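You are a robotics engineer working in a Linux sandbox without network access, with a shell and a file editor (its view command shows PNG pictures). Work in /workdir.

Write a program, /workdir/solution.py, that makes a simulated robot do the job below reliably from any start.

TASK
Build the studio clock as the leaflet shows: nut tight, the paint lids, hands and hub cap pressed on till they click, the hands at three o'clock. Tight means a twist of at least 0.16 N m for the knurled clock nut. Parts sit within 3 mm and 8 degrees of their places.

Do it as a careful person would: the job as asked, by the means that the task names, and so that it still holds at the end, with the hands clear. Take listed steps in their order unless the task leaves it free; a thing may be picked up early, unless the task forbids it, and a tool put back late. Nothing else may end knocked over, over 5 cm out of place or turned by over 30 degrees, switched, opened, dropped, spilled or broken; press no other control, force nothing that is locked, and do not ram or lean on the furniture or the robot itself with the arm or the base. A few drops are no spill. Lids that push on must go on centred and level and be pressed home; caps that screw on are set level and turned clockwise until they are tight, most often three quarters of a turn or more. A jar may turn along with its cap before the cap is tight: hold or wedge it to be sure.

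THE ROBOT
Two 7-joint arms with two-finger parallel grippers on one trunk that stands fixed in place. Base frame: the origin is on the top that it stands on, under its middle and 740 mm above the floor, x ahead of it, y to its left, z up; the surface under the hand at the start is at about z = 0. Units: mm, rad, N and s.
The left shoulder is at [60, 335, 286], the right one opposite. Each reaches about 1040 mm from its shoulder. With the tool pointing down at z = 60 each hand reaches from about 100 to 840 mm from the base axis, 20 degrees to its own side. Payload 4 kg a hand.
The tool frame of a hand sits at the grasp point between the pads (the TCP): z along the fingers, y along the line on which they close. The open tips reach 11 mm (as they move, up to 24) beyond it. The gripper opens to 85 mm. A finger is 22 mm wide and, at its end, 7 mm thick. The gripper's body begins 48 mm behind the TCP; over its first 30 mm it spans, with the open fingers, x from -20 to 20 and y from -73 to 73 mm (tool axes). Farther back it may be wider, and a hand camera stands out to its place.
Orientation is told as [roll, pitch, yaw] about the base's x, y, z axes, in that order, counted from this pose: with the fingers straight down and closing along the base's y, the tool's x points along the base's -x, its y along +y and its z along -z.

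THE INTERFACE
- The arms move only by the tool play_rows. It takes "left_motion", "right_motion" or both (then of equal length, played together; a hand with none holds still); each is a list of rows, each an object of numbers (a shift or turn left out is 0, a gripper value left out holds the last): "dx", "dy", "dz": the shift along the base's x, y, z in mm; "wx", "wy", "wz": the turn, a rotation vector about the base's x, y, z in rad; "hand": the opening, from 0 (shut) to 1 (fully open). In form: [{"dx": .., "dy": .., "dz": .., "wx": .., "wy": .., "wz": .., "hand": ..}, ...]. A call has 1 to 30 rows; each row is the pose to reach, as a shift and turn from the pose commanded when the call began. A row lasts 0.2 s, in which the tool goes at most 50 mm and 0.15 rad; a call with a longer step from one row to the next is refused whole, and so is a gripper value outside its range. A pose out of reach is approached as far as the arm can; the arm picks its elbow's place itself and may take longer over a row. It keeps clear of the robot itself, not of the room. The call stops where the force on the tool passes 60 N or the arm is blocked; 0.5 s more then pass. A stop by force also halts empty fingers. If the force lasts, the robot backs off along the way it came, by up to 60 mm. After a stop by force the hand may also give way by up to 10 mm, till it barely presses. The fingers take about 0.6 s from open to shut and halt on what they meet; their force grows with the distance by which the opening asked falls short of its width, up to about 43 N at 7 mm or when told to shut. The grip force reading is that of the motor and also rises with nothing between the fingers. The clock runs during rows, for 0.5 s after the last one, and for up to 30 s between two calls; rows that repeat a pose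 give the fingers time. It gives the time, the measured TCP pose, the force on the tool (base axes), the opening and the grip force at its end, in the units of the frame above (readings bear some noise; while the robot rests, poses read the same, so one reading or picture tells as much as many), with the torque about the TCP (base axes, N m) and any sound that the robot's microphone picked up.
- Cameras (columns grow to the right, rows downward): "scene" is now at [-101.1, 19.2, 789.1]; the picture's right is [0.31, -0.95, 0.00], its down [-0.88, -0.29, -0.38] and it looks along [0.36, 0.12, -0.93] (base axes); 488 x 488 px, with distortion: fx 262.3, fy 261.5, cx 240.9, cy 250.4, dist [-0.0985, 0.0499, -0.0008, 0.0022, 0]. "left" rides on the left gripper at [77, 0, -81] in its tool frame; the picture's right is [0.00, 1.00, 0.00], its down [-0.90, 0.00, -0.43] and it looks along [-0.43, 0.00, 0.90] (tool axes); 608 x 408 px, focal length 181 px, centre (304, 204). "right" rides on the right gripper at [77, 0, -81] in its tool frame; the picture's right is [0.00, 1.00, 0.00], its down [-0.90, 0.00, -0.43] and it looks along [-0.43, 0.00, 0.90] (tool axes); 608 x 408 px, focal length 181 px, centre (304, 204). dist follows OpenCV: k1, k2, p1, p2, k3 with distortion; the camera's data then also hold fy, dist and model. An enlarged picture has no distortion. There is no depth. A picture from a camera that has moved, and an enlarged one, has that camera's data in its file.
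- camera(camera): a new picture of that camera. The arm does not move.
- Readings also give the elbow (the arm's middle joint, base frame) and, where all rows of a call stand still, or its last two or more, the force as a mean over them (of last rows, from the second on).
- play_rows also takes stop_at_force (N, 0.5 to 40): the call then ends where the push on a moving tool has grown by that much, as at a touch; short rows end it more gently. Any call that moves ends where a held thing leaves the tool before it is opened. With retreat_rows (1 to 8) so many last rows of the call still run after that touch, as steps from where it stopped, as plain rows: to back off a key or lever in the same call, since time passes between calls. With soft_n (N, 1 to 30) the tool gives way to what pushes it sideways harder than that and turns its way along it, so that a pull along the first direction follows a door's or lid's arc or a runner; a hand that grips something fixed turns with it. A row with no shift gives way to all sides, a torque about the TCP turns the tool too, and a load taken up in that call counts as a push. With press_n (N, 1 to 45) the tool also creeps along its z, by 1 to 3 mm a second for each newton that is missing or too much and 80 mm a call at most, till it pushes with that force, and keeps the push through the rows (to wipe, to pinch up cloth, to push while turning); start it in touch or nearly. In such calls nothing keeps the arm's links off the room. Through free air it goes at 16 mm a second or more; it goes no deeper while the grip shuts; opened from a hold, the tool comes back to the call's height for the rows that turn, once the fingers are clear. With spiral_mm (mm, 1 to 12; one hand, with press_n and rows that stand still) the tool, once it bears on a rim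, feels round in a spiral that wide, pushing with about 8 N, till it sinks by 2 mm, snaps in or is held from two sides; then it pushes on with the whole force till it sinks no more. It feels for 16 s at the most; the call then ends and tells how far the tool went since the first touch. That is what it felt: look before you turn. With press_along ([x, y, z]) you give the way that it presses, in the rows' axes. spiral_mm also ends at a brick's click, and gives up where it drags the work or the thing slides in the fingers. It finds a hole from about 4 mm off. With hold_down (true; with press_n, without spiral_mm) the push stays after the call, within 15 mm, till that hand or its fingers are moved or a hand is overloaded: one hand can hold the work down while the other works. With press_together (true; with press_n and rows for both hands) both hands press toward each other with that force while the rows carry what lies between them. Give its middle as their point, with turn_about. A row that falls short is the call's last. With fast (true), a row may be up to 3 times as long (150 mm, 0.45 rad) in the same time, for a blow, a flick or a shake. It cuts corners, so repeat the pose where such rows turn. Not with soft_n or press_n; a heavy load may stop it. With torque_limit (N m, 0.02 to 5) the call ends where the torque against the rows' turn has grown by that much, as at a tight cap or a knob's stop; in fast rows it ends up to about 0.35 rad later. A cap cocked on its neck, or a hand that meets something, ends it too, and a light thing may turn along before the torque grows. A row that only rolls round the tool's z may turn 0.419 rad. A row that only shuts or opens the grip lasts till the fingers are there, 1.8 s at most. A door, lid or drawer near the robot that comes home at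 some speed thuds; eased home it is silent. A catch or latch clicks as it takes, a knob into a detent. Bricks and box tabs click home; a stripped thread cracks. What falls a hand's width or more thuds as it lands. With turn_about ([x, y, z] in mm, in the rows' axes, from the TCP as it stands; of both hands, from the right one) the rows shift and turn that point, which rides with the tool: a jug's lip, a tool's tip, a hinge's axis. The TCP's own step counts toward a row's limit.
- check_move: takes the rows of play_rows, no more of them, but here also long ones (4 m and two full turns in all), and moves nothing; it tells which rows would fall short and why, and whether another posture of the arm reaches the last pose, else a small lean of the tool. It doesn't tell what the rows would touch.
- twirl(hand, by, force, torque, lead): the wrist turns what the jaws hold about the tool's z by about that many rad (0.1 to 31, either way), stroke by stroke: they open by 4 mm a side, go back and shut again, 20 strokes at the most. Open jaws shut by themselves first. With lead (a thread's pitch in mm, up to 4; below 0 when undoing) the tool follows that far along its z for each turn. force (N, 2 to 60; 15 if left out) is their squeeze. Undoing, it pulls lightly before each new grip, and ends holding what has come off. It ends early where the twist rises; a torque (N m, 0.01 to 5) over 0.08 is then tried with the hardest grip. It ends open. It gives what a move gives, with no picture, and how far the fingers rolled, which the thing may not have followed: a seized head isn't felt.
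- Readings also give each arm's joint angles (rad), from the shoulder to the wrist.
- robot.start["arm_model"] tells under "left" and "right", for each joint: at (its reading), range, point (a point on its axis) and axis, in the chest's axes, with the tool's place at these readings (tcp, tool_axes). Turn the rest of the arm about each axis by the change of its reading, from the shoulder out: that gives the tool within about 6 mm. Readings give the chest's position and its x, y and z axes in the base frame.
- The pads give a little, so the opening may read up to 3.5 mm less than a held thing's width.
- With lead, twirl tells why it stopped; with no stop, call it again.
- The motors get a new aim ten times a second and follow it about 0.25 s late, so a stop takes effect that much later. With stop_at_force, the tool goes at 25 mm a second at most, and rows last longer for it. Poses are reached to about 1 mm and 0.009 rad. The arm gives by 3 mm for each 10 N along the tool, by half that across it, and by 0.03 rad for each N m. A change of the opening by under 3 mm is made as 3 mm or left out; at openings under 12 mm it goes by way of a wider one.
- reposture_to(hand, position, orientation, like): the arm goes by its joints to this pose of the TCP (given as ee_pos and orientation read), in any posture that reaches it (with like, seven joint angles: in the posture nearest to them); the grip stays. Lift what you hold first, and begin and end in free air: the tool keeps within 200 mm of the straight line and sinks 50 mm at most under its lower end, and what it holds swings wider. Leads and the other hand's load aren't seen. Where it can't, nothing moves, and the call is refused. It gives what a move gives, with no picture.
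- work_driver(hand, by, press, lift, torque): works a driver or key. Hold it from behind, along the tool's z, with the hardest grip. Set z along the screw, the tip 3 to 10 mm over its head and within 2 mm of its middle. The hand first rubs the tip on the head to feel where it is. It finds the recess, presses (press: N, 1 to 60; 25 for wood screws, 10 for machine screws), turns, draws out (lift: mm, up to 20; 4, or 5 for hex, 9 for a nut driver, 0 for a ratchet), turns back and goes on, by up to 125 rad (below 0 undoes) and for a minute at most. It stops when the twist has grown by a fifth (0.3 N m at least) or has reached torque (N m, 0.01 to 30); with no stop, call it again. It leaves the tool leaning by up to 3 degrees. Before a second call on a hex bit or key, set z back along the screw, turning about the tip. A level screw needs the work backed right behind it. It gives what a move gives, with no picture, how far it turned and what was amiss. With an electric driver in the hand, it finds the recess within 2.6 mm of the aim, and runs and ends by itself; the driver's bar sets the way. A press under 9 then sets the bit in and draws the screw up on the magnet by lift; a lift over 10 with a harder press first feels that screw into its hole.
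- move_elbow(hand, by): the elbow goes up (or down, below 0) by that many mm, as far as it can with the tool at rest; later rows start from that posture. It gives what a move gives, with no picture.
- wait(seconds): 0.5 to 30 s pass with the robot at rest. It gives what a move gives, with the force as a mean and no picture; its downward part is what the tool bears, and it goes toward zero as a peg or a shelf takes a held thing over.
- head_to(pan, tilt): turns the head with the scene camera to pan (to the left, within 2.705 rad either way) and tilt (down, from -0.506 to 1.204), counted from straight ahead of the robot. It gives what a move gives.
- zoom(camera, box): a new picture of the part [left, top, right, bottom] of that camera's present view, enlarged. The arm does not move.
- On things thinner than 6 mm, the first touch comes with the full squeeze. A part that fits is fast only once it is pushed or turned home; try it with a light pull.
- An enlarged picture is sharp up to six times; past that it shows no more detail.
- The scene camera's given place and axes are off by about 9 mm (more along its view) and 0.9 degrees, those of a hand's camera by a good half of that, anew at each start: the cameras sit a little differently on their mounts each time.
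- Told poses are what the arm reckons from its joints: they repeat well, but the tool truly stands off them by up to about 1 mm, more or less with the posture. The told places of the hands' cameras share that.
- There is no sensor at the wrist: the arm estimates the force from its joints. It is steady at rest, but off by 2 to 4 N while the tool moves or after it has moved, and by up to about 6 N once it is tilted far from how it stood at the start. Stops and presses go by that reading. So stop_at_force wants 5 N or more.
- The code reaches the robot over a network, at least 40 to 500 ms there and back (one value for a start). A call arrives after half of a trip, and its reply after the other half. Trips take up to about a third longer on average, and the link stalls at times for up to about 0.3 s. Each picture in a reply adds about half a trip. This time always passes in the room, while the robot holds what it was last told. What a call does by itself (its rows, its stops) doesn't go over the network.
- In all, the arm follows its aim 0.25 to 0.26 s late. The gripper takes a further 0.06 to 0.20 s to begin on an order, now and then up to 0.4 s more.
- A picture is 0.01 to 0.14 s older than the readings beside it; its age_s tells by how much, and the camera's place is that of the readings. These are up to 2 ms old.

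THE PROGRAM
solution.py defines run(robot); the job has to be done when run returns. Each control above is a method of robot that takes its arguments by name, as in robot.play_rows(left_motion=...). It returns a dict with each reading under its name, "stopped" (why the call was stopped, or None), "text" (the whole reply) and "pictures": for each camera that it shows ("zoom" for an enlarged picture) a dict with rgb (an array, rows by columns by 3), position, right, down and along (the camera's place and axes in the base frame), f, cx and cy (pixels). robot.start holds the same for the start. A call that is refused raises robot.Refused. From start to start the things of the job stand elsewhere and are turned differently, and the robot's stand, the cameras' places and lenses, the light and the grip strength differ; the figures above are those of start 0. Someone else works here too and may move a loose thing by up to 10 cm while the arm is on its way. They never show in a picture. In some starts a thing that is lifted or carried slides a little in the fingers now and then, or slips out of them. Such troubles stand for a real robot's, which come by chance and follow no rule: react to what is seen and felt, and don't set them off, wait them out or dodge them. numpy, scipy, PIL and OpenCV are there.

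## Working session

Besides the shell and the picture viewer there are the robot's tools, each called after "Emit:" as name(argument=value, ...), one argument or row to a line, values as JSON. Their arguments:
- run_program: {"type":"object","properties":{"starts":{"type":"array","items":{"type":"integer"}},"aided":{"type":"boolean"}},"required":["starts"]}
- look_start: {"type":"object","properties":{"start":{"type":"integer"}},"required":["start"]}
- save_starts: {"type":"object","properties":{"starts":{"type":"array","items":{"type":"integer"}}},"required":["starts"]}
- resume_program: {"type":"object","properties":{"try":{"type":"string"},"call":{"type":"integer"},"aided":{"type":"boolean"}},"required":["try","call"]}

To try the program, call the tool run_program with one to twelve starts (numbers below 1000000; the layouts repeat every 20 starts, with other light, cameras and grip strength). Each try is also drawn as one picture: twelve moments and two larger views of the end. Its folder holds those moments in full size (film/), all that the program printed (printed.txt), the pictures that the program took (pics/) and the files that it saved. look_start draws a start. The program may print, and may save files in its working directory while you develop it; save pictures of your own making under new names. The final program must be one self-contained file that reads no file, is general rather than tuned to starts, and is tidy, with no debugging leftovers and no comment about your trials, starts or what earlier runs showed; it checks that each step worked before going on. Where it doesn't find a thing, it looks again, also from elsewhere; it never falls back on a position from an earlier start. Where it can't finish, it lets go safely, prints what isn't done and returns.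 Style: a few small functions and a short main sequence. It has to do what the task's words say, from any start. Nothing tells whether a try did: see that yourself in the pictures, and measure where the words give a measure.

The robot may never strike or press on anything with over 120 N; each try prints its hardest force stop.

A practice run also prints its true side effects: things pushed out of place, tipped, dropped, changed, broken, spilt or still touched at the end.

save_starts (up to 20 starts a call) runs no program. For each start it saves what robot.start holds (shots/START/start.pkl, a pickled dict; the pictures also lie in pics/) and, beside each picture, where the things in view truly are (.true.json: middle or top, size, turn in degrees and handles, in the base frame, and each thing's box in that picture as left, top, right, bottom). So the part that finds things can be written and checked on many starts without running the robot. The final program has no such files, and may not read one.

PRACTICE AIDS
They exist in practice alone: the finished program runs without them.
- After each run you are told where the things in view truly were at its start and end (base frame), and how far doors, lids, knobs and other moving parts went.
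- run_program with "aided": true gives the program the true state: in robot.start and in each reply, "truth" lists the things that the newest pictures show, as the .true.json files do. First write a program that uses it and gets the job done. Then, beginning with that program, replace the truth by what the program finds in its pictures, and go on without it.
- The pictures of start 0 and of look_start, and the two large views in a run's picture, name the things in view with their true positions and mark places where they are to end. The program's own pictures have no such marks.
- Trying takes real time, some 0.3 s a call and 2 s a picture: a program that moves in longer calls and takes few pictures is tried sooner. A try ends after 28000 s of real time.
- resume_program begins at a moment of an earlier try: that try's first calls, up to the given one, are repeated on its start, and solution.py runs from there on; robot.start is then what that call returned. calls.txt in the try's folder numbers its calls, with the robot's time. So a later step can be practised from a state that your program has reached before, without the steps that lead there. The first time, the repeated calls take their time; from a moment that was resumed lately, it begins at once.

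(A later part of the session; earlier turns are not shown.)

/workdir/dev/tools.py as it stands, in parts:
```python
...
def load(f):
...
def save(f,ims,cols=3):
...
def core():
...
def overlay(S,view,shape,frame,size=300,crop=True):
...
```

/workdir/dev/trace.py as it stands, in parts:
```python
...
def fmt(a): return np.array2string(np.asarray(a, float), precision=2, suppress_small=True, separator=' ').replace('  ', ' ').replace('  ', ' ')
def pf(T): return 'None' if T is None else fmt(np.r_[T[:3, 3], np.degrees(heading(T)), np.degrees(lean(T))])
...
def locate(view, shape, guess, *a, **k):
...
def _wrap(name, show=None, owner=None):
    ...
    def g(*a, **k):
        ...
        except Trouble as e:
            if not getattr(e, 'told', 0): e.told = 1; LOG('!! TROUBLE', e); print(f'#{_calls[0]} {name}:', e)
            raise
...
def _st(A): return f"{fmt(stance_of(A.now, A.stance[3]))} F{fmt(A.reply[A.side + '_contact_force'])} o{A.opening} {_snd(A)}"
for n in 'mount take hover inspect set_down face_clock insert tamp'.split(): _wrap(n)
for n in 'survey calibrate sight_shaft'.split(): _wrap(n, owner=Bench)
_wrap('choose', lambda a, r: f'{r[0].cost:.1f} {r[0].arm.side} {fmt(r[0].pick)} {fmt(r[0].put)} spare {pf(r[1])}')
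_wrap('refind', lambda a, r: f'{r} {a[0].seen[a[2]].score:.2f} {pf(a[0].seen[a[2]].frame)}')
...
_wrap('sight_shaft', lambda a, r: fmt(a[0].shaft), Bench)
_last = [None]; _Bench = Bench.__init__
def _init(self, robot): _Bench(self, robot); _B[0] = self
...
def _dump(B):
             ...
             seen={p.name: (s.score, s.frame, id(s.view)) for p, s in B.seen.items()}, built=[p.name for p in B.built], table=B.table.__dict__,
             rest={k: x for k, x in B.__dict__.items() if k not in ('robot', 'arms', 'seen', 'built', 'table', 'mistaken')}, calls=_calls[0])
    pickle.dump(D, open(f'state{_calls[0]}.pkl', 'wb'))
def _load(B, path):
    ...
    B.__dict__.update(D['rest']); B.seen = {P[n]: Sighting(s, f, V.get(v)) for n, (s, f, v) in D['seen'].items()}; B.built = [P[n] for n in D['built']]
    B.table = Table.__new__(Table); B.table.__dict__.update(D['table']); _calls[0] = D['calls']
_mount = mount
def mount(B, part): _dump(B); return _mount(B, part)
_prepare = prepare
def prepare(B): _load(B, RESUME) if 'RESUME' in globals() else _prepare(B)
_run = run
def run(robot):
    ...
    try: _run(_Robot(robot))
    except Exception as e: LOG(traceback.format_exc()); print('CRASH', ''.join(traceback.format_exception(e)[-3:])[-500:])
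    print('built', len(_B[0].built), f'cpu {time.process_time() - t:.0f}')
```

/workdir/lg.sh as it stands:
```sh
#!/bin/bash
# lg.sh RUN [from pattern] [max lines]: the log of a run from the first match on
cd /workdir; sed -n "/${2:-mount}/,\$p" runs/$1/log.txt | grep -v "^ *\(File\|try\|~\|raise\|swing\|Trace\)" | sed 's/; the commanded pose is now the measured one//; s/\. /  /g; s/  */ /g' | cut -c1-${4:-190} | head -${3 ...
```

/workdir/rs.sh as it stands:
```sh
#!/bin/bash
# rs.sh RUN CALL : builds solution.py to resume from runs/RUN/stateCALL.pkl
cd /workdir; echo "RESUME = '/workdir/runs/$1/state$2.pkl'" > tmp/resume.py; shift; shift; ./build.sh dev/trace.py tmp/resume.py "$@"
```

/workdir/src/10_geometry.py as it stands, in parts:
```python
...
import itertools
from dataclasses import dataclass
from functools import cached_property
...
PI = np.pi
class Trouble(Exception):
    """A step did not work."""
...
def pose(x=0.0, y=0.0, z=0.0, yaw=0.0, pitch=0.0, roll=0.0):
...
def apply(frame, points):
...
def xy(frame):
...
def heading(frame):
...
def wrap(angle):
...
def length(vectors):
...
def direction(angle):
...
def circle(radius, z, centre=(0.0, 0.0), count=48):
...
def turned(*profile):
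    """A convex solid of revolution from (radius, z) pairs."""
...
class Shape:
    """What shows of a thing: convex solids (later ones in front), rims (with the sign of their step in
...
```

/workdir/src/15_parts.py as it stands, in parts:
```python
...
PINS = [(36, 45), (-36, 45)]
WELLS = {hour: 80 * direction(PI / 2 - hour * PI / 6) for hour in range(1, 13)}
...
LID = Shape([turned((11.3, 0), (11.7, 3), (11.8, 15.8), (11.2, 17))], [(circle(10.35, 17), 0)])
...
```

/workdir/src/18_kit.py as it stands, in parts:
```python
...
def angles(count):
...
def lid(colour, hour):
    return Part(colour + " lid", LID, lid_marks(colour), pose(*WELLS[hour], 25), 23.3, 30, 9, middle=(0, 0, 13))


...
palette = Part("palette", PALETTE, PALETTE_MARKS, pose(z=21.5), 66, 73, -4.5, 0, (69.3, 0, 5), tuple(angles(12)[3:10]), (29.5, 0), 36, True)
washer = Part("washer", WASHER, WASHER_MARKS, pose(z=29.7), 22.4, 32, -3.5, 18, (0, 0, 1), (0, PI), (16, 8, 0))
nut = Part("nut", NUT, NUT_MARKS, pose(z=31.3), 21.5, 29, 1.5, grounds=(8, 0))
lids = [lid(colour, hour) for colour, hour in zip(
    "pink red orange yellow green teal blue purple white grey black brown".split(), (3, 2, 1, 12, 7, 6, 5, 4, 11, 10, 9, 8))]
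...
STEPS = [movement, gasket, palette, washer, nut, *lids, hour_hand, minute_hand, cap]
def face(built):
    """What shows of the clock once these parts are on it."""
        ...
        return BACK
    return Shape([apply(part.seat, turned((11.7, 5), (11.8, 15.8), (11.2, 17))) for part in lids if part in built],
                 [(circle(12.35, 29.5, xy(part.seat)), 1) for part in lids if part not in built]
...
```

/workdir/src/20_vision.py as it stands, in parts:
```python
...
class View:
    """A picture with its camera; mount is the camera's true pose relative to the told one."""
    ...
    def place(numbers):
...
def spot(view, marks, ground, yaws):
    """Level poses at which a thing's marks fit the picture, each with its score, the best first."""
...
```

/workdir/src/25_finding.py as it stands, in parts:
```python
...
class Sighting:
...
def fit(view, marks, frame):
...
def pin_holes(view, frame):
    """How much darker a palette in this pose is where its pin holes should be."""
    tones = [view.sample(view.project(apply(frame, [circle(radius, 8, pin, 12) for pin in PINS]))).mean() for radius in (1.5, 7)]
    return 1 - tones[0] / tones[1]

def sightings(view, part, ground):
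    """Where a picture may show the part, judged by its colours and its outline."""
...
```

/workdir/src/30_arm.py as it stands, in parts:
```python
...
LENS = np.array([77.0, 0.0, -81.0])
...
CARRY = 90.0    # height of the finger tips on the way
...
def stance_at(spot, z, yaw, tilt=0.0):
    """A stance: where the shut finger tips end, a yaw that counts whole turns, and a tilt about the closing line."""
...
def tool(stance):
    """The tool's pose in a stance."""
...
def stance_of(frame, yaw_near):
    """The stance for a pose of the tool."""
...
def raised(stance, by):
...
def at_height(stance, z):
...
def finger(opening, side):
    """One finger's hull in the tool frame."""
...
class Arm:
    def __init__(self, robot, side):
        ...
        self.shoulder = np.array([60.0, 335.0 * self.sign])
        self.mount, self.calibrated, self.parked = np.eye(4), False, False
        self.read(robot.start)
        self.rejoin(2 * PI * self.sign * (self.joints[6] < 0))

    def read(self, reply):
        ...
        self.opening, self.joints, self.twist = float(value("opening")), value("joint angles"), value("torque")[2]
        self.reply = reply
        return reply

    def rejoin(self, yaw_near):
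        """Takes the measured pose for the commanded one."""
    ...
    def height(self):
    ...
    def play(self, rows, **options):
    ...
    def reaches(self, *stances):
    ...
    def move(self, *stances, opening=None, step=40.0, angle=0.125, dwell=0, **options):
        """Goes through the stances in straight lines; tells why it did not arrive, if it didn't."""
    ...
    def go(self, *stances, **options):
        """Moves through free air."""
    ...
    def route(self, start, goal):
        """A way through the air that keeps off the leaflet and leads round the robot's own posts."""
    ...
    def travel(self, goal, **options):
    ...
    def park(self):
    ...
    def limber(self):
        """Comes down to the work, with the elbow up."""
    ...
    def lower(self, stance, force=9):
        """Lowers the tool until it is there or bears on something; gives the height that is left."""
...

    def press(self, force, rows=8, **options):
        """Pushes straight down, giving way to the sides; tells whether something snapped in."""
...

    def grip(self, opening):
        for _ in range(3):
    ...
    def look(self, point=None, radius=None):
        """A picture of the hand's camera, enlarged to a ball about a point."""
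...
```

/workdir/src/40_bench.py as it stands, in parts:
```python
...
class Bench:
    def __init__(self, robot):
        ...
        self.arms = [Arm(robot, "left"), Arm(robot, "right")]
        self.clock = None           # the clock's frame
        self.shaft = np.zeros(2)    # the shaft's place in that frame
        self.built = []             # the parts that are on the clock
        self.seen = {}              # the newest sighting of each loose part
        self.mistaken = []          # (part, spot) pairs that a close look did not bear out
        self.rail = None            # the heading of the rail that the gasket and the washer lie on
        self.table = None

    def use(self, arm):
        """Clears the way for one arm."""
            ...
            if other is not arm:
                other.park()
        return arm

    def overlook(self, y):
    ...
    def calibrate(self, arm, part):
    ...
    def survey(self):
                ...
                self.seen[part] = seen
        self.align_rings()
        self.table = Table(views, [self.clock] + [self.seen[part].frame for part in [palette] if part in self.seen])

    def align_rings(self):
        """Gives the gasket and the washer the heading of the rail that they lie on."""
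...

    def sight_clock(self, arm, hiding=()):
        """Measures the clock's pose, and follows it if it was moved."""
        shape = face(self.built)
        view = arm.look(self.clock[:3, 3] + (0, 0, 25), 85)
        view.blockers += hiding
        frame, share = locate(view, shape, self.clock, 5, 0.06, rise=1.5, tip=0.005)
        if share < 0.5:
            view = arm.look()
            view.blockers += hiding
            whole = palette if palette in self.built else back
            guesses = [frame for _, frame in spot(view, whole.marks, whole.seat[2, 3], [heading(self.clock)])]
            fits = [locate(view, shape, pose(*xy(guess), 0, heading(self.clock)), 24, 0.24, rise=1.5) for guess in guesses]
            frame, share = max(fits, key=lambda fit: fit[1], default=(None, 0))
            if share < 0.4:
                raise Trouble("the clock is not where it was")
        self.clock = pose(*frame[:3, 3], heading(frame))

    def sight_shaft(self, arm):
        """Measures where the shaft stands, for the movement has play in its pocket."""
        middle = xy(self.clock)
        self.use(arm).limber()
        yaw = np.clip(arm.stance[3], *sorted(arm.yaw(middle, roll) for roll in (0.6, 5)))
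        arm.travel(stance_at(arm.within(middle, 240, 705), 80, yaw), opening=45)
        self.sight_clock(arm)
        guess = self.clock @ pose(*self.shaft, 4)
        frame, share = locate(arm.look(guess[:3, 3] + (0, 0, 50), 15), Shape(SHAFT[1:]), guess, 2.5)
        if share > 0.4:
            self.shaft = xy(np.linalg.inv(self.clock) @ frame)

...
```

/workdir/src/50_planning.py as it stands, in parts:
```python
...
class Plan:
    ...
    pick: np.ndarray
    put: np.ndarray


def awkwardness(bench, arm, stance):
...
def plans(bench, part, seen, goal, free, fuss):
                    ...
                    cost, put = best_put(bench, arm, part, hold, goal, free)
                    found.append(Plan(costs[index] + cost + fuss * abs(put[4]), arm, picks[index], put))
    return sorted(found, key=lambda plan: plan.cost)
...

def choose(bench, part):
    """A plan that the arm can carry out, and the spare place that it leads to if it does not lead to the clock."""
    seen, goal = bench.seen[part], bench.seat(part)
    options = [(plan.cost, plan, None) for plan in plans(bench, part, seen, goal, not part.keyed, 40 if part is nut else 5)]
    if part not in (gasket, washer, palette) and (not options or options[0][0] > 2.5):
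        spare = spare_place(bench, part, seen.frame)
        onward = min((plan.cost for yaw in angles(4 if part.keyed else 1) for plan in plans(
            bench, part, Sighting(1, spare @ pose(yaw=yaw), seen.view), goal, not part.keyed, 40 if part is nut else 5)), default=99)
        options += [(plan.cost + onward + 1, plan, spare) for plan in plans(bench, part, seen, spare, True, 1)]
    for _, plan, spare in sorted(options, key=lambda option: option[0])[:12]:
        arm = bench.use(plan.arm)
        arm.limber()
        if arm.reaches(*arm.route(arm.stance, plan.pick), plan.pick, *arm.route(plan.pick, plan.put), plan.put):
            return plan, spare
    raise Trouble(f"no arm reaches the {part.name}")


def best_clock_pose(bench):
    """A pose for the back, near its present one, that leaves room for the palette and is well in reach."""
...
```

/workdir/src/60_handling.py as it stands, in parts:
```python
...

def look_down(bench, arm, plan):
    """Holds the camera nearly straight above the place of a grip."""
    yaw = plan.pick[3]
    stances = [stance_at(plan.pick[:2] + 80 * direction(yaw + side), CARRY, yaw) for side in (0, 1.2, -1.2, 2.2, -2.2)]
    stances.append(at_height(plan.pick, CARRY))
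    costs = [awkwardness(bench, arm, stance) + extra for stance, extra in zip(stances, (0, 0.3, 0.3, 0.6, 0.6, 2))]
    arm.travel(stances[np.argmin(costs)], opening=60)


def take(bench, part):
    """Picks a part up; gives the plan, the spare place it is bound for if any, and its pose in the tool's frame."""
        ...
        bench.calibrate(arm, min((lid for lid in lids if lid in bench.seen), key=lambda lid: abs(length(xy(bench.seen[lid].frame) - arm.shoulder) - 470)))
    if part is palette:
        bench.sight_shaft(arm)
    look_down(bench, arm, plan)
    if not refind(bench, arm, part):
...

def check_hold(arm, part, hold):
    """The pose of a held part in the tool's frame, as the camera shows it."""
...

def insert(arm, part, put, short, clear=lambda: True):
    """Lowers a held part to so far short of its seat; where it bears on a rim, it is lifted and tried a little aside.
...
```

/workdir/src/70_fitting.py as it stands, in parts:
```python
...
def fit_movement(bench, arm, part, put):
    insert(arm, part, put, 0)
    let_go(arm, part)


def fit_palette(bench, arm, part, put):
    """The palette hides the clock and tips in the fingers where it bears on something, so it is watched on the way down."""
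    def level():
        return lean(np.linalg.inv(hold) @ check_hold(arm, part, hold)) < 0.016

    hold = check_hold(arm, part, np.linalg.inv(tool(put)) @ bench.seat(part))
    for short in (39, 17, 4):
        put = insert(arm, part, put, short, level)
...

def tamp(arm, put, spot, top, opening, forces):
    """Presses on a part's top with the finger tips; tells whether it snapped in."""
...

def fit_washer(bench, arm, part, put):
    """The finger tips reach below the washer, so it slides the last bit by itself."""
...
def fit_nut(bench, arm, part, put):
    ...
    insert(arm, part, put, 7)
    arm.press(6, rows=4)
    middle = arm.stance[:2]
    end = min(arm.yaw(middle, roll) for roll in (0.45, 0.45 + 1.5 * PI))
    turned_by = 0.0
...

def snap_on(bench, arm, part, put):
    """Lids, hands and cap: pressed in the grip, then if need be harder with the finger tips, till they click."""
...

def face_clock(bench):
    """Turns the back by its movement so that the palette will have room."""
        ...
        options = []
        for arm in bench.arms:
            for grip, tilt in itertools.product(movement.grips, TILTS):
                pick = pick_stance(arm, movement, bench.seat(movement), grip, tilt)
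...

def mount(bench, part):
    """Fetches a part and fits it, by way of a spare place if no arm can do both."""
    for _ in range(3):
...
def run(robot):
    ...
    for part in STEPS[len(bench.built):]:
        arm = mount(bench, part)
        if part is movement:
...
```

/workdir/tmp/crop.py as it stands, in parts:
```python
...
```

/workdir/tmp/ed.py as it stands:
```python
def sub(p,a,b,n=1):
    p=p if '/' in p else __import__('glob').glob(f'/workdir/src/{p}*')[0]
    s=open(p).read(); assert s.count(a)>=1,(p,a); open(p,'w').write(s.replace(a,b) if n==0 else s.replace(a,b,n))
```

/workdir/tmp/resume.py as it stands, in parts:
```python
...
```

View /workdir/tmp/a.png

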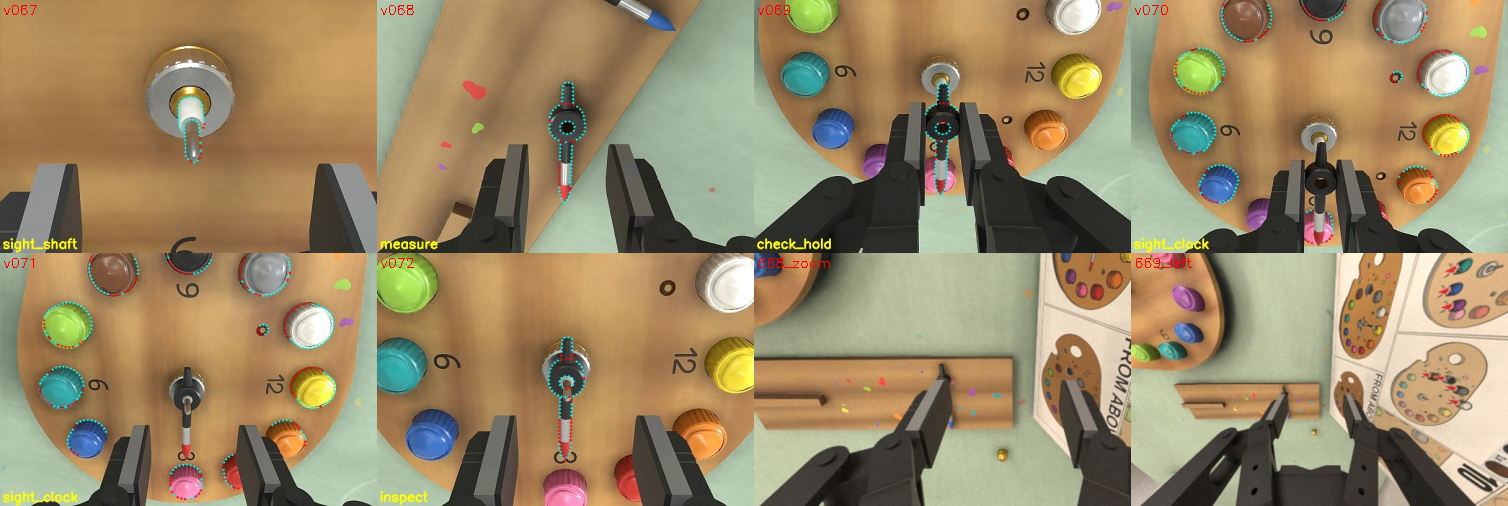

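```bash
cd /workdir && export OMP_NUM_THREADS=1 && cat > tmp/h1.py <<'E'
import sys; sys.path.insert(0,'dev')
from data import *
S=core(); globals().update({k:v for k,v in S.items() if k!='load'})
R='runs/042_start0'
sts=sorted(glob.glob(R+'/state*.pkl'),key=lambda f:int(f.split('state')[1][:-4]))
P={p.name:p for p in STEPS}
pics_=[load(f) for f in sorted(glob.glob(R+'/pics/*zoom.png'))]
ims=[]
for f in sts:
    D=pickle.load(open(f,'rb')); built=[P[n] for n in D['built']]; clock=D['rest']['clock']
    if len(built) not in (5,8,11,14,17): continue
    arm=[a for a in D['arms'] if not a['parked']][0]
    c=[d for d in pics_ if np.linalg.norm(d['position']-apply(arm['now'],LENS))<1.5]
    d=min(c,key=lambda d:abs(d['f']-400)); v=View(d,arm['mount']); v.blockers=[apply(arm['now'],finger(arm['opening'],s)) for s in (1,-1)]
    F=face(built); out=[len(built),arm['side']]
    for nm,sh in (('wells',Shape([],F.rims)),('sil',Shape(F.solids) if F.solids else None),('rim',Shape([],[(apply(p.seat,circle(10.35,17)),0) for p in lids if p in built]) if F.solids else None)):
        if sh is None: continue
        fr,s=locate(v,sh,clock,1,0.01,rise=3,tip=0.002); out+=[nm,fr[:3,3],round(s,2)]
    print(*out)
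    if len(built)==17:
        d=max(c,key=lambda d:d['f']); v=View(d,arm['mount'])
        fr,s=locate(v,LID,clock@lids[-1].seat,2,rise=3); print(fr[:3,3],s); ims.append(overlay(S,v,LID,fr,500))
D=pickle.load(open(sts[1],'rb'))
for nm in ('v023','v022'): pass
save('tmp/a.png',ims,3)
E
python tmp/h1.py; grep "crossing" runs/042_start0/log.txt | awk '{printf "%s ", $NF}'; grep "loc measure" runs/042_start0/log.txt | awk '{printf "%s ", $0}' | grep -o "s0\.[0-9]* \[[^]]*\]" | awk '{printf "%s/%s ", $1,$(NF-3)}'
```

```text
5 left wells [267.82 180.18  -0.74] 1.0
8 left wells [268.95 180.75  -0.72] 0.99 sil [269.35 180.28  -1.89] 0.72 rim [270.26 180.88  -0.25] 0.49
11 right wells [269.01 181.41  -0.5 ] 0.96 sil [268.81 180.78  -2.1 ] 0.63 rim [268.94 180.32  -0.95] 0.49
14 right wells [268.97 181.69  -0.23] 0.94 sil [268.83 181.41  -1.49] 0.56 rim [267.98 180.69  -0.44] 0.44
17 right wells [268.48 181.78  -1.15] 0.44 sil [268.14 181.52  -1.92] 0.61 rim [268.62 180.08  -1.48] 0.49
[215.54 121.18  23.07] 0.0
7.03] -0.81] -1.43] -1.48] -0.93] -1.15] -0.52] -0.99] -1.24] -0.72] -2.07] ] -0.66] 7.56] s0.94/7.79 s0.77/0.07 s0.86/-0.43 s0.79/-0.29 s0.76/0.18 s0.52/-3.25 s0.89/-0.27 s0.76/0.01 s0.83/-0.66 s0.76/0.22 s0.69/0.01 s0.69/-0.26 s0.79/-0.13 s0.82/7.86 
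```

View /workdir/tmp/a.png

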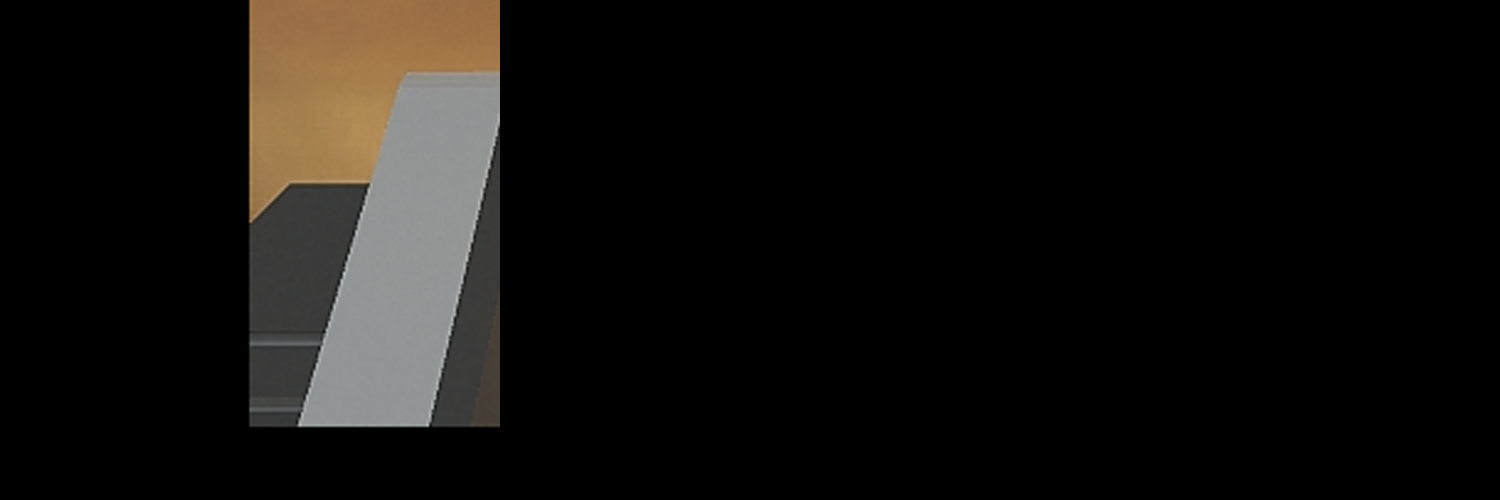

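```bash
cd /workdir && R=runs/042_start0; python tmp/crop.py tmp/a.png 4 130 1.5 $R/v006.jpg $R/v011.jpg $R/v026.jpg $R/v046.jpg $R/v010.jpg $R/v030.jpg $R/v050.jpg $R/v065.jpg
```

```text
(no output)
```

View /workdir/tmp/a.png

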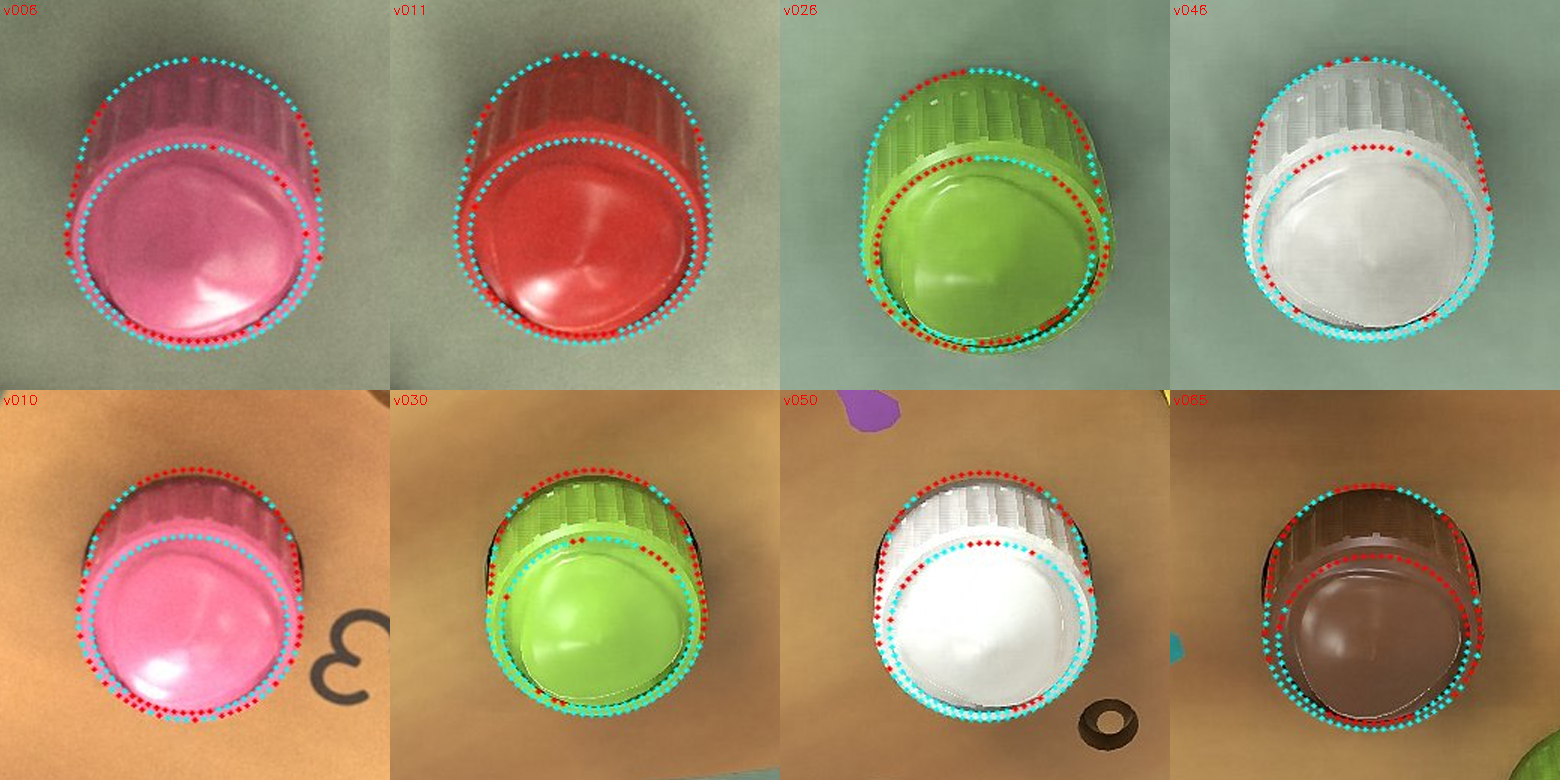

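```bash
cd /workdir && python - <<'E'
import sys,re; sys.path.insert(0,'/workdir/tmp')
from ed import sub
def between(p,a,b,new):
    p=__import__('glob').glob(f'/workdir/src/{p}*')[0]; s=open(p).read(); i=s.index(a); j=s.index(b,i) if b else len(s)
    open(p,'w').write(s[:i]+new+s[j:])
open('tmp/ed.py','a').write('''
def between(p,a,b,new):
    p=p if '/' in p else __import__('glob').glob(f'/workdir/src/{p}*')[0]; s=open(p).read(); i=s.index(a); j=s.index(b,i) if b else len(s)
    open(p,'w').write(s[:i]+new+s[j:])
''')
sub('18','pose(*WELLS[hour], 25), 23.3, 30, 9, middle=(0, 0, 13))','pose(*WELLS[hour], 24.2), 23.3, 30, 9, middle=(0, 0, 13))')
sub('18','pose(z=31.3)','pose(z=30.7)')
between('18','    return Shape([apply(part.seat, turned((11.7, 5)',None,'''    top = 28.8 if nut in built else 29.6
    return Shape([apply(part.seat, turned((12.35, 4.6), (11.8, 15.3), (11.2, 16.5))) for part in lids if part in built],
                 [(circle(12.35, top, xy(part.seat)), 1) for part in lids if part not in built]
                 + [(circle(3.1, top, pin), 1) for pin in PINS])


''')
sub('25','for radius in (1.5, 7)]','for radius in (2.4, 7)]')
between('25','        if part is palette:\n            frame = max(','        found.append','''        if part is palette:
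            frame = right_way_round(view, frame)
''')
sub('25','def sightings(view','''def right_way_round(view, frame):
    """The palette's wells look the same at every hour; its outline and its pin holes tell the turn."""
    trials = [frame @ pose(yaw=yaw) for yaw in angles(12)]
    return max(trials, key=lambda trial: pin_holes(view, trial) + fit(view, palette.marks, trial))


def sightings(view''')
sub('30','''        self.reply = reply
''','''        self.reply = reply
        self.clicks += "snap" in reply.get("text", "").partition("heard")[2][:80]
''')
sub('30','''np.eye(4), False, False
''','''np.eye(4), False, False
        self.clicks = 0
        self.load = None    # the part in the fingers and its pose in the tool's frame
''')
between('30','    def press(','    def grip','''    def press(self, force, rows=8):
        """Pushes straight down, giving way to the sides."""
        self.play([{}] * rows, press_n=force, press_along=[0, 0, -1], soft_n=2)
        self.rejoin(self.stance[3])

''')
sub('40','''        self.mistaken = []          # (part, spot) pairs that a close look did not bear out
''','''        self.doubts = []            # (part, spot) pairs at which taking the part has failed
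''')
sub('40','''                other.park()
        return arm''','''                other.park()
        self.arm = arm
        return arm''')
sub('40','''        self.clock = None  ''','''        self.arm = self.arms[0]     # the arm at work
        self.clock = None  ''')
between('40','        self.seen = {}\n        for part, seen in sorted','        self.align_rings()','''        self.seen = {}
        for part, seen in sorted(found, key=lambda pair: -self.belief(*pair)):
            free = all(length(xy(seen.frame) - xy(other.frame)) > 14 for other in self.seen.values())
            if part not in self.seen and seen.score > 0.2 and free:
                self.seen[part] = seen
''')
sub('40','    def align_rings','''    def belief(self, part, seen):
        doubts = sum(what is part and length(xy(seen.frame) - spot) < 14 for what, spot in self.doubts)
        return seen.score - length(xy(seen.frame) - xy(self.clock)) / 3000 - 0.1 * doubts

    def align_rings''')
between('40','    def sight_clock','    def sight_shaft','''    def sight_clock(self, arm, hiding=()):
        """Measures the clock's pose, and follows it if it was moved."""
        for _ in range(2):
            view = arm.look(self.clock[:3, 3] + (0, 0, 25), 85)
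            view.blockers += hiding
            frame, share = locate(view, face(self.built), self.clock, 5, 0.06, rise=1.5, tip=0.005)
            if share > 0.45:
                self.clock = pose(*frame[:3, 3], heading(frame))
                return
            self.seek_clock(arm.look())
        raise Trouble("the clock is not where it was")

    def seek_clock(self, view):
        """Looks for the clock anywhere in a wide picture; tells whether it was found."""
        whole = palette if palette in self.built else back
        fits = [locate(view, face(self.built), frame @ np.linalg.inv(whole.seat), 16, PI if whole is back else 0.27, rise=1.5)
                for _, frame in spot(view, whole.marks, whole.seat[2, 3], angles(whole.yaws))]
        frame, share = max(fits, key=lambda fit: fit[1], default=(None, 0))
        if share > 0.4:
            self.clock = right_way_round(view, frame @ whole.seat) @ np.linalg.inv(whole.seat) if whole is palette else frame
        return share > 0.4

    def find_clock(self):
        """Looks for the clock from high above."""
        if not any(self.seek_clock(self.overlook(xy(self.clock)[1] + side).look()) for side in (0, 200, -200)):
            raise Trouble("the clock is nowhere to be seen")

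''')
between('60','def look_down','def take','''def look_down(bench, arm, plan):
    """Holds the camera nearly straight above the place of a grip."""
    yaws = plan.pick[3] + wrap(angles(12))
    stances = [stance_at(plan.pick[:2] + reach * direction(yaw), CARRY, yaw) for yaw in yaws for reach in (80, 50)]
    costs = [awkwardness(bench, arm, stance) + 0.4 * abs(stance[3] - plan.pick[3]) for stance in stances]
    arm.travel(stances[np.argmin(costs + np.tile([0, 0.5], len(yaws)))], opening=85)


''')
between('60','def take','def check_hold','''def approach(bench, part):
    """Finds the part afresh from above with the arm that is to take it; gives that arm's plan."""
    plan = choose(bench, part)
    for _ in range(3):
        arm = plan.arm
        if not arm.calibrated:
            loose = [lid for lid in lids if lid in bench.seen]
            bench.calibrate(arm, min(loose, key=lambda lid: abs(length(xy(bench.seen[lid].frame) - arm.shoulder) - 470)))
        if part is palette:
            bench.sight_shaft(arm)
        look_down(bench, arm, plan)
        before = bench.seen[part].frame
        if not refind(bench, arm, part):
            bench.doubts.append((part, xy(bench.seen.pop(part).frame)))
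            raise Trouble(f"the {part.name} is not where it was")
        plan = choose(bench, part)
        if plan.arm is arm and length(xy(bench.seen[part].frame) - xy(before)) < 20:
            return plan
    raise Trouble(f"the {part.name} does not stay in its place")


def take(bench, part, plan):
    """Measures a part from close by and grips it."""
    arm = plan.arm
    arm.travel(raised(plan.pick, 45 if part is movement else 32), opening=part.gape + (0 if part is palette else 5))
    frame = bench.seen[part].frame = measure(arm, part, bench.seen[part])
    grip = min(part.grips, key=lambda grip: abs(wrap(heading(frame) + grip - plan.pick[3])))
    pick = pick_stance(arm, part, frame, grip, plan.pick[4])
    arm.go(at_height(pick, arm.stance[2]))
    if arm.lower(pick) > 1.5:
        raise Trouble(f"the fingers found no room beside the {part.name}")
    arm.grip(part.squeeze)
    if not holds(arm, part):
        raise Trouble(f"the {part.name} is not between the fingers")
    arm.load = np.linalg.inv(arm.now) @ frame
    arm.load[1, 3] = 0.0


def holds(arm, part):
    return abs(arm.opening - part.width) < 2.5


''')
between('60','def check_hold','def insert','''def check_hold(arm, part):
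    """The pose of a held part in the tool's frame, as the camera shows it."""
    expected = arm.now @ arm.load
    view = arm.look(apply(expected, (0, 0, 6)), part.shape.size + 8)
    loose = {"rise": 3, "tip": 0.05} if part is palette else {}
    frame, share = locate(view, part.shape, expected, 3, 0.15 * part.keyed, **loose)
    if share < 0.3 or not holds(arm, part):
        raise Trouble(f"the {part.name} has slipped in the fingers")
    return arm.load if part is gasket else np.linalg.inv(arm.now) @ frame


def hover(bench, arm, part):
    """Brings a held part above its seat; gives the stance that would seat it."""
    for _ in range(3):
        _, put = best_put(bench, arm, part, arm.load, bench.seat(part), not part.keyed)
        arm.travel(at_height(put, 76 + max(part.tip, 0)))
        arm.load = check_hold(arm, part)
        held = arm.now @ arm.load
        if part is not palette:
            bench.sight_clock(arm, [apply(held, points) for points in part.shape.solids or [part.shape.points]])
        seat = bench.seat(part)
        shift = seat[:3, 3] - held[:3, 3]
        turn = wrap(heading(seat) - heading(held)) * part.keyed
        if length(shift[:2]) < 6 and abs(turn) < 0.2:
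            return stance_of(pose(*seat[:3, 3], turn) @ pose(*-held[:3, 3]) @ arm.now, arm.stance[3])
    raise Trouble("the clock does not stay in its place")


def set_down(bench, arm, part, place, free=True):
    """Stands a held part on a bare place."""
    _, put = best_put(bench, arm, part, arm.load, place, free)
    arm.travel(raised(put, 15))
    arm.lower(put, 7)
    bench.seen[part].frame = arm.now @ arm.load
    let_go(arm, part)


def let_go(arm, part):
    arm.grip(part.gape)
    arm.load = None
    arm.go(at_height(arm.stance, CARRY))


''')
sub('30',"        self.load = None    # the part in the fingers and its pose in the tool's frame\n","        self.load = None    # the pose of a held part in the tool's frame\n")
sub('50','''    put: np.ndarray
''','''    put: np.ndarray
    spare: np.ndarray = None    # where the part is set down if it is not taken to the clock
''')
between('50','def choose','def best_clock_pose','''def choose(bench, part):
    """The best plan that an arm can carry out, by way of a spare place if that is easier."""
    seen, goal, fuss = bench.seen[part], bench.seat(part), 40 if part is nut else 5
    options = plans(bench, part, seen, goal, not part.keyed, fuss)
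    if part not in (gasket, washer, palette) and (not options or options[0].cost > 2.5):
        spare = spare_place(bench, part, seen.frame)
        there = [Sighting(1, spare @ pose(yaw=yaw), seen.view) for yaw in angles(4 if part.keyed else 1)]
        onward = min((plan.cost for stop in there for plan in plans(bench, part, stop, goal, not part.keyed, fuss)), default=99)
        options += [replace(plan, cost=plan.cost + onward + 1, spare=spare) for plan in plans(bench, part, seen, spare, True, 1)]
    for plan in sorted(options, key=lambda plan: plan.cost)[:12]:
        arm = bench.use(plan.arm)
        arm.limber()
        if arm.reaches(*arm.route(arm.stance, plan.pick), plan.pick, *arm.route(plan.pick, plan.put), plan.put):
            return plan
    raise Trouble(f"no arm reaches the {part.name}")


''')
sub('10','import dataclass','import dataclass, replace')
sub('70','check_hold(arm, part, hold)) < 0.016','check_hold(arm, part)) < 0.016')
sub('70','''    hold = check_hold(arm, part, np.linalg.inv(tool(put)) @ bench.seat(part))
''','')
sub('70','np.linalg.inv(hold) @ check_hold','np.linalg.inv(arm.load) @ check_hold')
between('70','def tamp','def fit_washer','''def tamp(arm, put, spot, top, opening):
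    """Sets the finger tips just above a part's top."""
    yaw, tilt = put[3:]
    above = stance_at(spot - 8 * np.sign(tilt) * (abs(tilt) > 0.05) * direction(yaw), top + 3, yaw, tilt)
    arm.go(at_height(put, CARRY - 8))
    arm.go(at_height(above, CARRY - 8), opening=opening, dwell=4)
    arm.lower(above)


def fit_gasket(bench, arm, part, put):
    """The gasket is tight on the thread: it is pushed down held, then home with the finger tips."""
    put = insert(arm, part, put, 25)
    arm.press(18, rows=11)
    arm.grip(part.gape)
    arm.load = None
    tamp(arm, put, xy(bench.seat(part)), 30, 14)
    arm.press(18, rows=12)
    if arm.height() > 24:
        raise Trouble("the gasket is not down on the movement")
    arm.go(at_height(put, CARRY), opening=30)


''')
sub('70','''    arm.press(6, rows=4)
''','''    arm.press(6, rows=4)
    arm.load = None
''')
sub('70','''            let_go(arm, part)
            return
''','''            let_go(arm, part)
            bench.seek_clock(arm.look())
            return
''')
between('70','def snap_on','def face_clock','''def press_home(arm, forces, clicks):
    """Presses ever harder; tells whether the part has clicked."""
    for force in forces:
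        if arm.clicks == clicks:
            arm.press(force)
    return arm.clicks > clicks


def snap_on(bench, arm, part, put):
    """Lids, hands and cap: pressed in the grip, then if need be harder with the finger tips, till they click."""
    clicks = arm.clicks
    put = insert(arm, part, put, 2)
    clicked = press_home(arm, (17, 25), clicks)
    arm.grip(part.gape)
    arm.load = None
    if not clicked:
        seat = bench.seat(part)
        tamp(arm, put, xy(seat), seat[2, 3] + (22 if part in lids else 11), {hour_hand: 8, minute_hand: 6}.get(part, 0))
        if not press_home(arm, (28, 37, 45), clicks):
            raise Trouble(f"the {part.name} did not click")
    arm.go(at_height(put, CARRY))
    if arm.opening < 20:
        arm.grip(40)


''')
between('70','def mount','def prepare','''def fetch_and_fit(bench, part):
    """One try at a part; it may only bring the part to a spare place, from which it is easier to fit."""
    if part not in bench.seen:
        bench.find_clock()
        bench.survey()
    if part not in bench.seen:
        raise Trouble(f"the {part.name} is nowhere to be seen")
    if part is palette:
        face_clock(bench)
    plan = approach(bench, part)
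    take(bench, part, plan)
    if plan.spare is not None:
        set_down(bench, plan.arm, part, plan.spare)
        return
    put = hover(bench, plan.arm, part)
    FITTERS.get(part, snap_on)(bench, plan.arm, part, put)
    del bench.seen[part]
    inspect(bench, plan.arm, part)
    bench.built.append(part)
    if part in (movement, palette, lids[-1]):
        bench.sight_shaft(plan.arm)


def recover(bench, part):
    """Empties the hand safely after a try that failed."""
    arm = bench.arm
    if arm.load is not None and holds(arm, part):
        source = bench.seen[part].frame
        set_down(bench, arm, part, source, not part.keyed and part not in (gasket, washer))
    else:
        if arm.load is not None or length(arm.stance[:2] - xy(bench.clock)) < 110:
            bench.seen.pop(part, None)
        if arm.stance[2] < 70:
            arm.grip(max(arm.opening, part.gape))
        arm.load = None
        arm.move(at_height(arm.stance, max(arm.stance[2], CARRY)))
    bench.find_clock()


def mount(bench, part):
    troubles = []
    while part not in bench.built and len(troubles) < 6:
        try:
            fetch_and_fit(bench, part)
            troubles.append("no arm brings it to the clock")
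        except (Trouble, bench.robot.Refused) as trouble:
            troubles.append(trouble)
            recover(bench, part)
    if part not in bench.built:
        raise Trouble(troubles[-1])


''')
between('70','        arm = mount(bench, part)','    for arm in bench.arms:\n        arm.park','''        mount(bench, part)
''')
sub('dev/trace.py',"'mount take hover inspect set_down face_clock insert tamp'","'mount fetch_and_fit recover take hover inspect set_down face_clock insert tamp'")
sub('dev/trace.py',"f'{r[0].cost:.1f} {r[0].arm.side} {fmt(r[0].pick)} {fmt(r[0].put)} spare {pf(r[1])}'","f'{r.cost:.1f} {r.arm.side} {fmt(r.pick)} {fmt(r.put)} spare {pf(r.spare)}'")
sub('dev/trace.py',"'survey calibrate sight_shaft'","'survey calibrate sight_shaft find_clock'")
sub('dev/trace.py',"'table', 'mistaken')}, calls=_calls[0])","'table', 'doubts', 'arm')}, calls=_calls[0], arm=B.arms.index(B.arm))")
sub('dev/trace.py',"_calls[0] = D['calls']","_calls[0] = D['calls']; B.arm = B.arms[D.get('arm', 0)]")
sub('dev/trace.py',"print(f'#{_calls[0]} {name}:', e)","print(f'#{_calls[0]}', str(e)[:70])")
sub('dev/trace.py',"print('CRASH', ''.join(traceback.format_exception(e)[-3:])[-500:])","print('CRASH', ''.join(traceback.format_exception(e)[-1 if isinstance(e, Trouble) else -3:])[-400:])")
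sub('dev/trace.py',"_last = [None];","_wrap('seek_clock', lambda a, r: f'{r} {pf(a[0].clock)}', Bench)\n_last = [None];")
E
python -m pyflakes <(cat src/*.py) 2>&1 | head; ./rs.sh 042_start0 599
```

```text
python3.13: No module named pyflakes
```

Emit:
resume_program(
  try="042_start0",
  call=599,
  aided=true,
)

```text
start 0: the program ran to its end; ended at 1201 s after 50 calls; force stops 0; side effects: none; picture: runs/043_start0/film.png
truly, at the start (base frame, mm): clock back middle [269.0, 181.0, 15.0], turned 96.0 degrees; clock movement middle [465.0, -249.0, 31.0], turned -164.0 degrees; rubber gasket middle [240.0, -10.0, 17.0], turned -90.0 degrees; wooden palette middle [317.0, 469.0, 34.0], turned 17.0 degrees; brass washer middle [290.0, -10.0, 17.0], turned -90.0 degrees; knurled clock nut middle [331.0, 14.0, 13.0], turned 11.0 degrees; yellow paint lid middle [146.0, 33.0, 11.0], turned -41.0 degrees; orange paint lid middle [179.0, -164.0, 11.0], turned 160.0 degrees; red paint lid middle [356.0, -208.0, 11.0], turned 40.0 degrees; pink paint lid middle [365.0, -90.0, 11.0], turned -104.0 degrees; purple paint lid middle [206.0, -248.0, 11.0], turned -165.0 degrees; blue paint lid middle [347.0, -157.0, 11.0], turned -76.0 degrees; teal paint lid middle [191.0, 27.0, 11.0], turned -101.0 degrees; green paint lid middle [416.0, -96.0, 11.0], turned -118.0 degrees; brown paint lid middle [217.0, -116.0, 11.0], turned -62.0 degrees; black paint lid middle [417.0, -161.0, 11.0], turned -83.0 degrees
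truly, at the end (base frame, mm): clock back middle [269.0, 181.0, 15.0], turned 18.0 degrees; clock movement middle [268.0, 186.0, 35.0], turned 18.0 degrees; wooden palette middle [235.0, 169.0, 26.0], turned 18.0 degrees; brass washer middle [269.0, 180.0, 31.0], turned -147.0 degrees; knurled clock nut middle [269.0, 180.0, 36.0], turned 1.0 degrees; yellow paint lid middle [244.0, 256.0, 36.0], turned -23.0 degrees; orange paint lid middle [285.0, 259.0, 36.0], turned 164.0 degrees; red paint lid middle [322.0, 240.0, 36.0], turned 46.0 degrees; pink paint lid middle [345.0, 206.0, 36.0], turned -71.0 degrees; purple paint lid middle [347.0, 164.0, 36.0], turned 138.0 degrees; blue paint lid middle [329.0, 127.0, 37.0], turned -30.0 degrees; teal paint lid middle [294.0, 105.0, 36.0], turned 173.0 degrees; green paint lid middle [253.0, 102.0, 36.0], turned -113.0 degrees; brown paint lid middle [216.0, 121.0, 37.0], turned -44.0 degrees; black paint lid middle [193.0, 155.0, 37.0], turned -79.0 degrees; grey paint lid middle [191.0, 197.0, 36.0], turned -141.0 degrees
built 20 cpu 3
```

```bash
cd /workdir && ./lg.sh 043_start0 "mount" 70 140; cat runs/043_start0/printed.txt | tail -5 | cut -c1-600
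```

```text
 mount minute hand #599 t1100
 fetch_and_fit minute hand #599 t1100
 choose 2.0 left [430.74 13.97 10.09 4.72 0 ] [269.57 179.74 52.17 1.89 0 ] spare None
 refind True 0.75 [430.99 13.45 8.28 -89.54 0 ]
 choose 1.8 left [430.99 13.45 9.98 4.72 0 ] [269.57 179.74 52.17 1.89 0 ] spare None
 take minute hand #608 t1122
 loc measure v1 s0.95 [431.31 13.17 6.89 -89.5 0 ] d [ 0.32 -0.28 -1.39] 0.0
 crossing [431.15 13.47 7.44]
 lower -0.0 [431 13.7 9.1 4.72 0 ] F[-0.7 -0.9 -1.2] o26.9 
 grip 0 -> [431.1 13.6 9.3 4.72 0 ] F[-0.7 -0.9 -0.9] o14.3 
 hover left minute hand #613 t1134
 loc check_hold v2 s0.86 [269.3 179.18 75.54 108.57 0.11] d [ 0.12 -0.7 0 ] 0.3
 loc sight_clock v3 s0.87 [267.98 180.32 0.24 18.86 0.18] d [-0.74 -0.23 2.07] 0.8
 insert left minute hand #617 t1143
 lower 0.5 [268.52 180.35 56.88 1.9 0 ] F[-0.7 -0.3 -0.9] o14.3 
 press 17 None [268.67 180.14 54.79 1.89 -0.01] F[-1 0.3 14.9] o14.3 
 press 25 None [268.9 180.45 53.4 1.89 -0.02] F[-2.8 1.2 25.5] o14.3 heard: snap
 grip 22 -> [268.92 180.7 53.42 1.89 -0.02] F[-1 -0.2 -0.5] o22.1 
 move fell short [267.49 180.63 81.7 1.9 0 ] F[-1.2 0.1 -2.1] o22.1 q[ 0.35 0.28 -0.32 2.39 0.19 0.5 0.41]
 inspect left minute hand #624 t1158
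 loc sight_clock v4 s0.88 [268.3 180.28 0.6 18.79 0.19] d [ 0.32 -0.05 0.36] -0.1
 loc inspect v5 s0.63 [268.68 179.56 52.9 108.7 0 ] d [-0.48 0.09 0 ] -0.1
 mount hub cap #626 t1158
 fetch_and_fit hub cap #626 t1158
 choose 0.0 left [485.45 -99.16 1.98 1.83 0 ] [269.16 179.48 62.8 2.16 0 ] spare None
 refind True 0.94 [ 486.66 -100.27 -1.12 0 0 ]
 choose 0.0 left [ 486.66 -100.27 0.58 1.83 0 ] [269.16 179.48 62.8 2.16 0 ] spare None
 take hub cap #630 t1165
 loc measure v6 s0.75 [ 485.94 -100.32 -1.52 0 0 ] d [-0.72 -0.05 -0.39] 0.0
 crossing [ 486.31 -100.36 -1.26]
 lower -0.2 [ 486.01 -100.45 0.27 1.83 -0 ] F[-1.3 0.1 -0.4] o26.5 
 grip 0 -> [ 486.01 -100.45 0.47 1.83 -0 ] F[-1.3 0 -0.2] o12.9 
 hover left hub cap #635 t1175
 loc check_hold v7 s0.79 [268.27 178.83 75.94 18.85 0.06] d [-0.61 -0.51 -0 ] 0.0
 loc sight_clock v8 s0.86 [268.43 180.4 0.49 18.84 0.22] d [ 0.13 0.12 -0.11] 0.1
 insert left hub cap #639 t1181
 lower 0.5 [269.67 180.06 65.25 2.16 -0.01] F[-1.8 0.1 1.9] o12.9 
 press 17 None [269.07 180.33 61.15 2.15 -0.01] F[-1.3 1.9 17.3] o12.9 heard: snap
 grip 21 -> [268.97 180.43 61.05 2.15 -0.01] F[-1.4 -0.8 -0.9] o21.8 
 move fell short [269.19 180.64 84.65 2.15 -0.01] F[-0.8 -0.5 -2.2] o21.8 q[ 0.41 0.27 -0.25 2.37 0.14 0.52 0.21]
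 inspect left hub cap #645 t1192
 loc sight_clock v9 s0.85 [268.46 180.25 0.5 18.8 0.21] d [ 0.03 -0.15 0.01] -0.0
 loc inspect v10 s0.80 [269.05 179.38 61 18.8 0 ] d [-0.27 -0.06 0 ] 0.0
built 20 cpu 3
```

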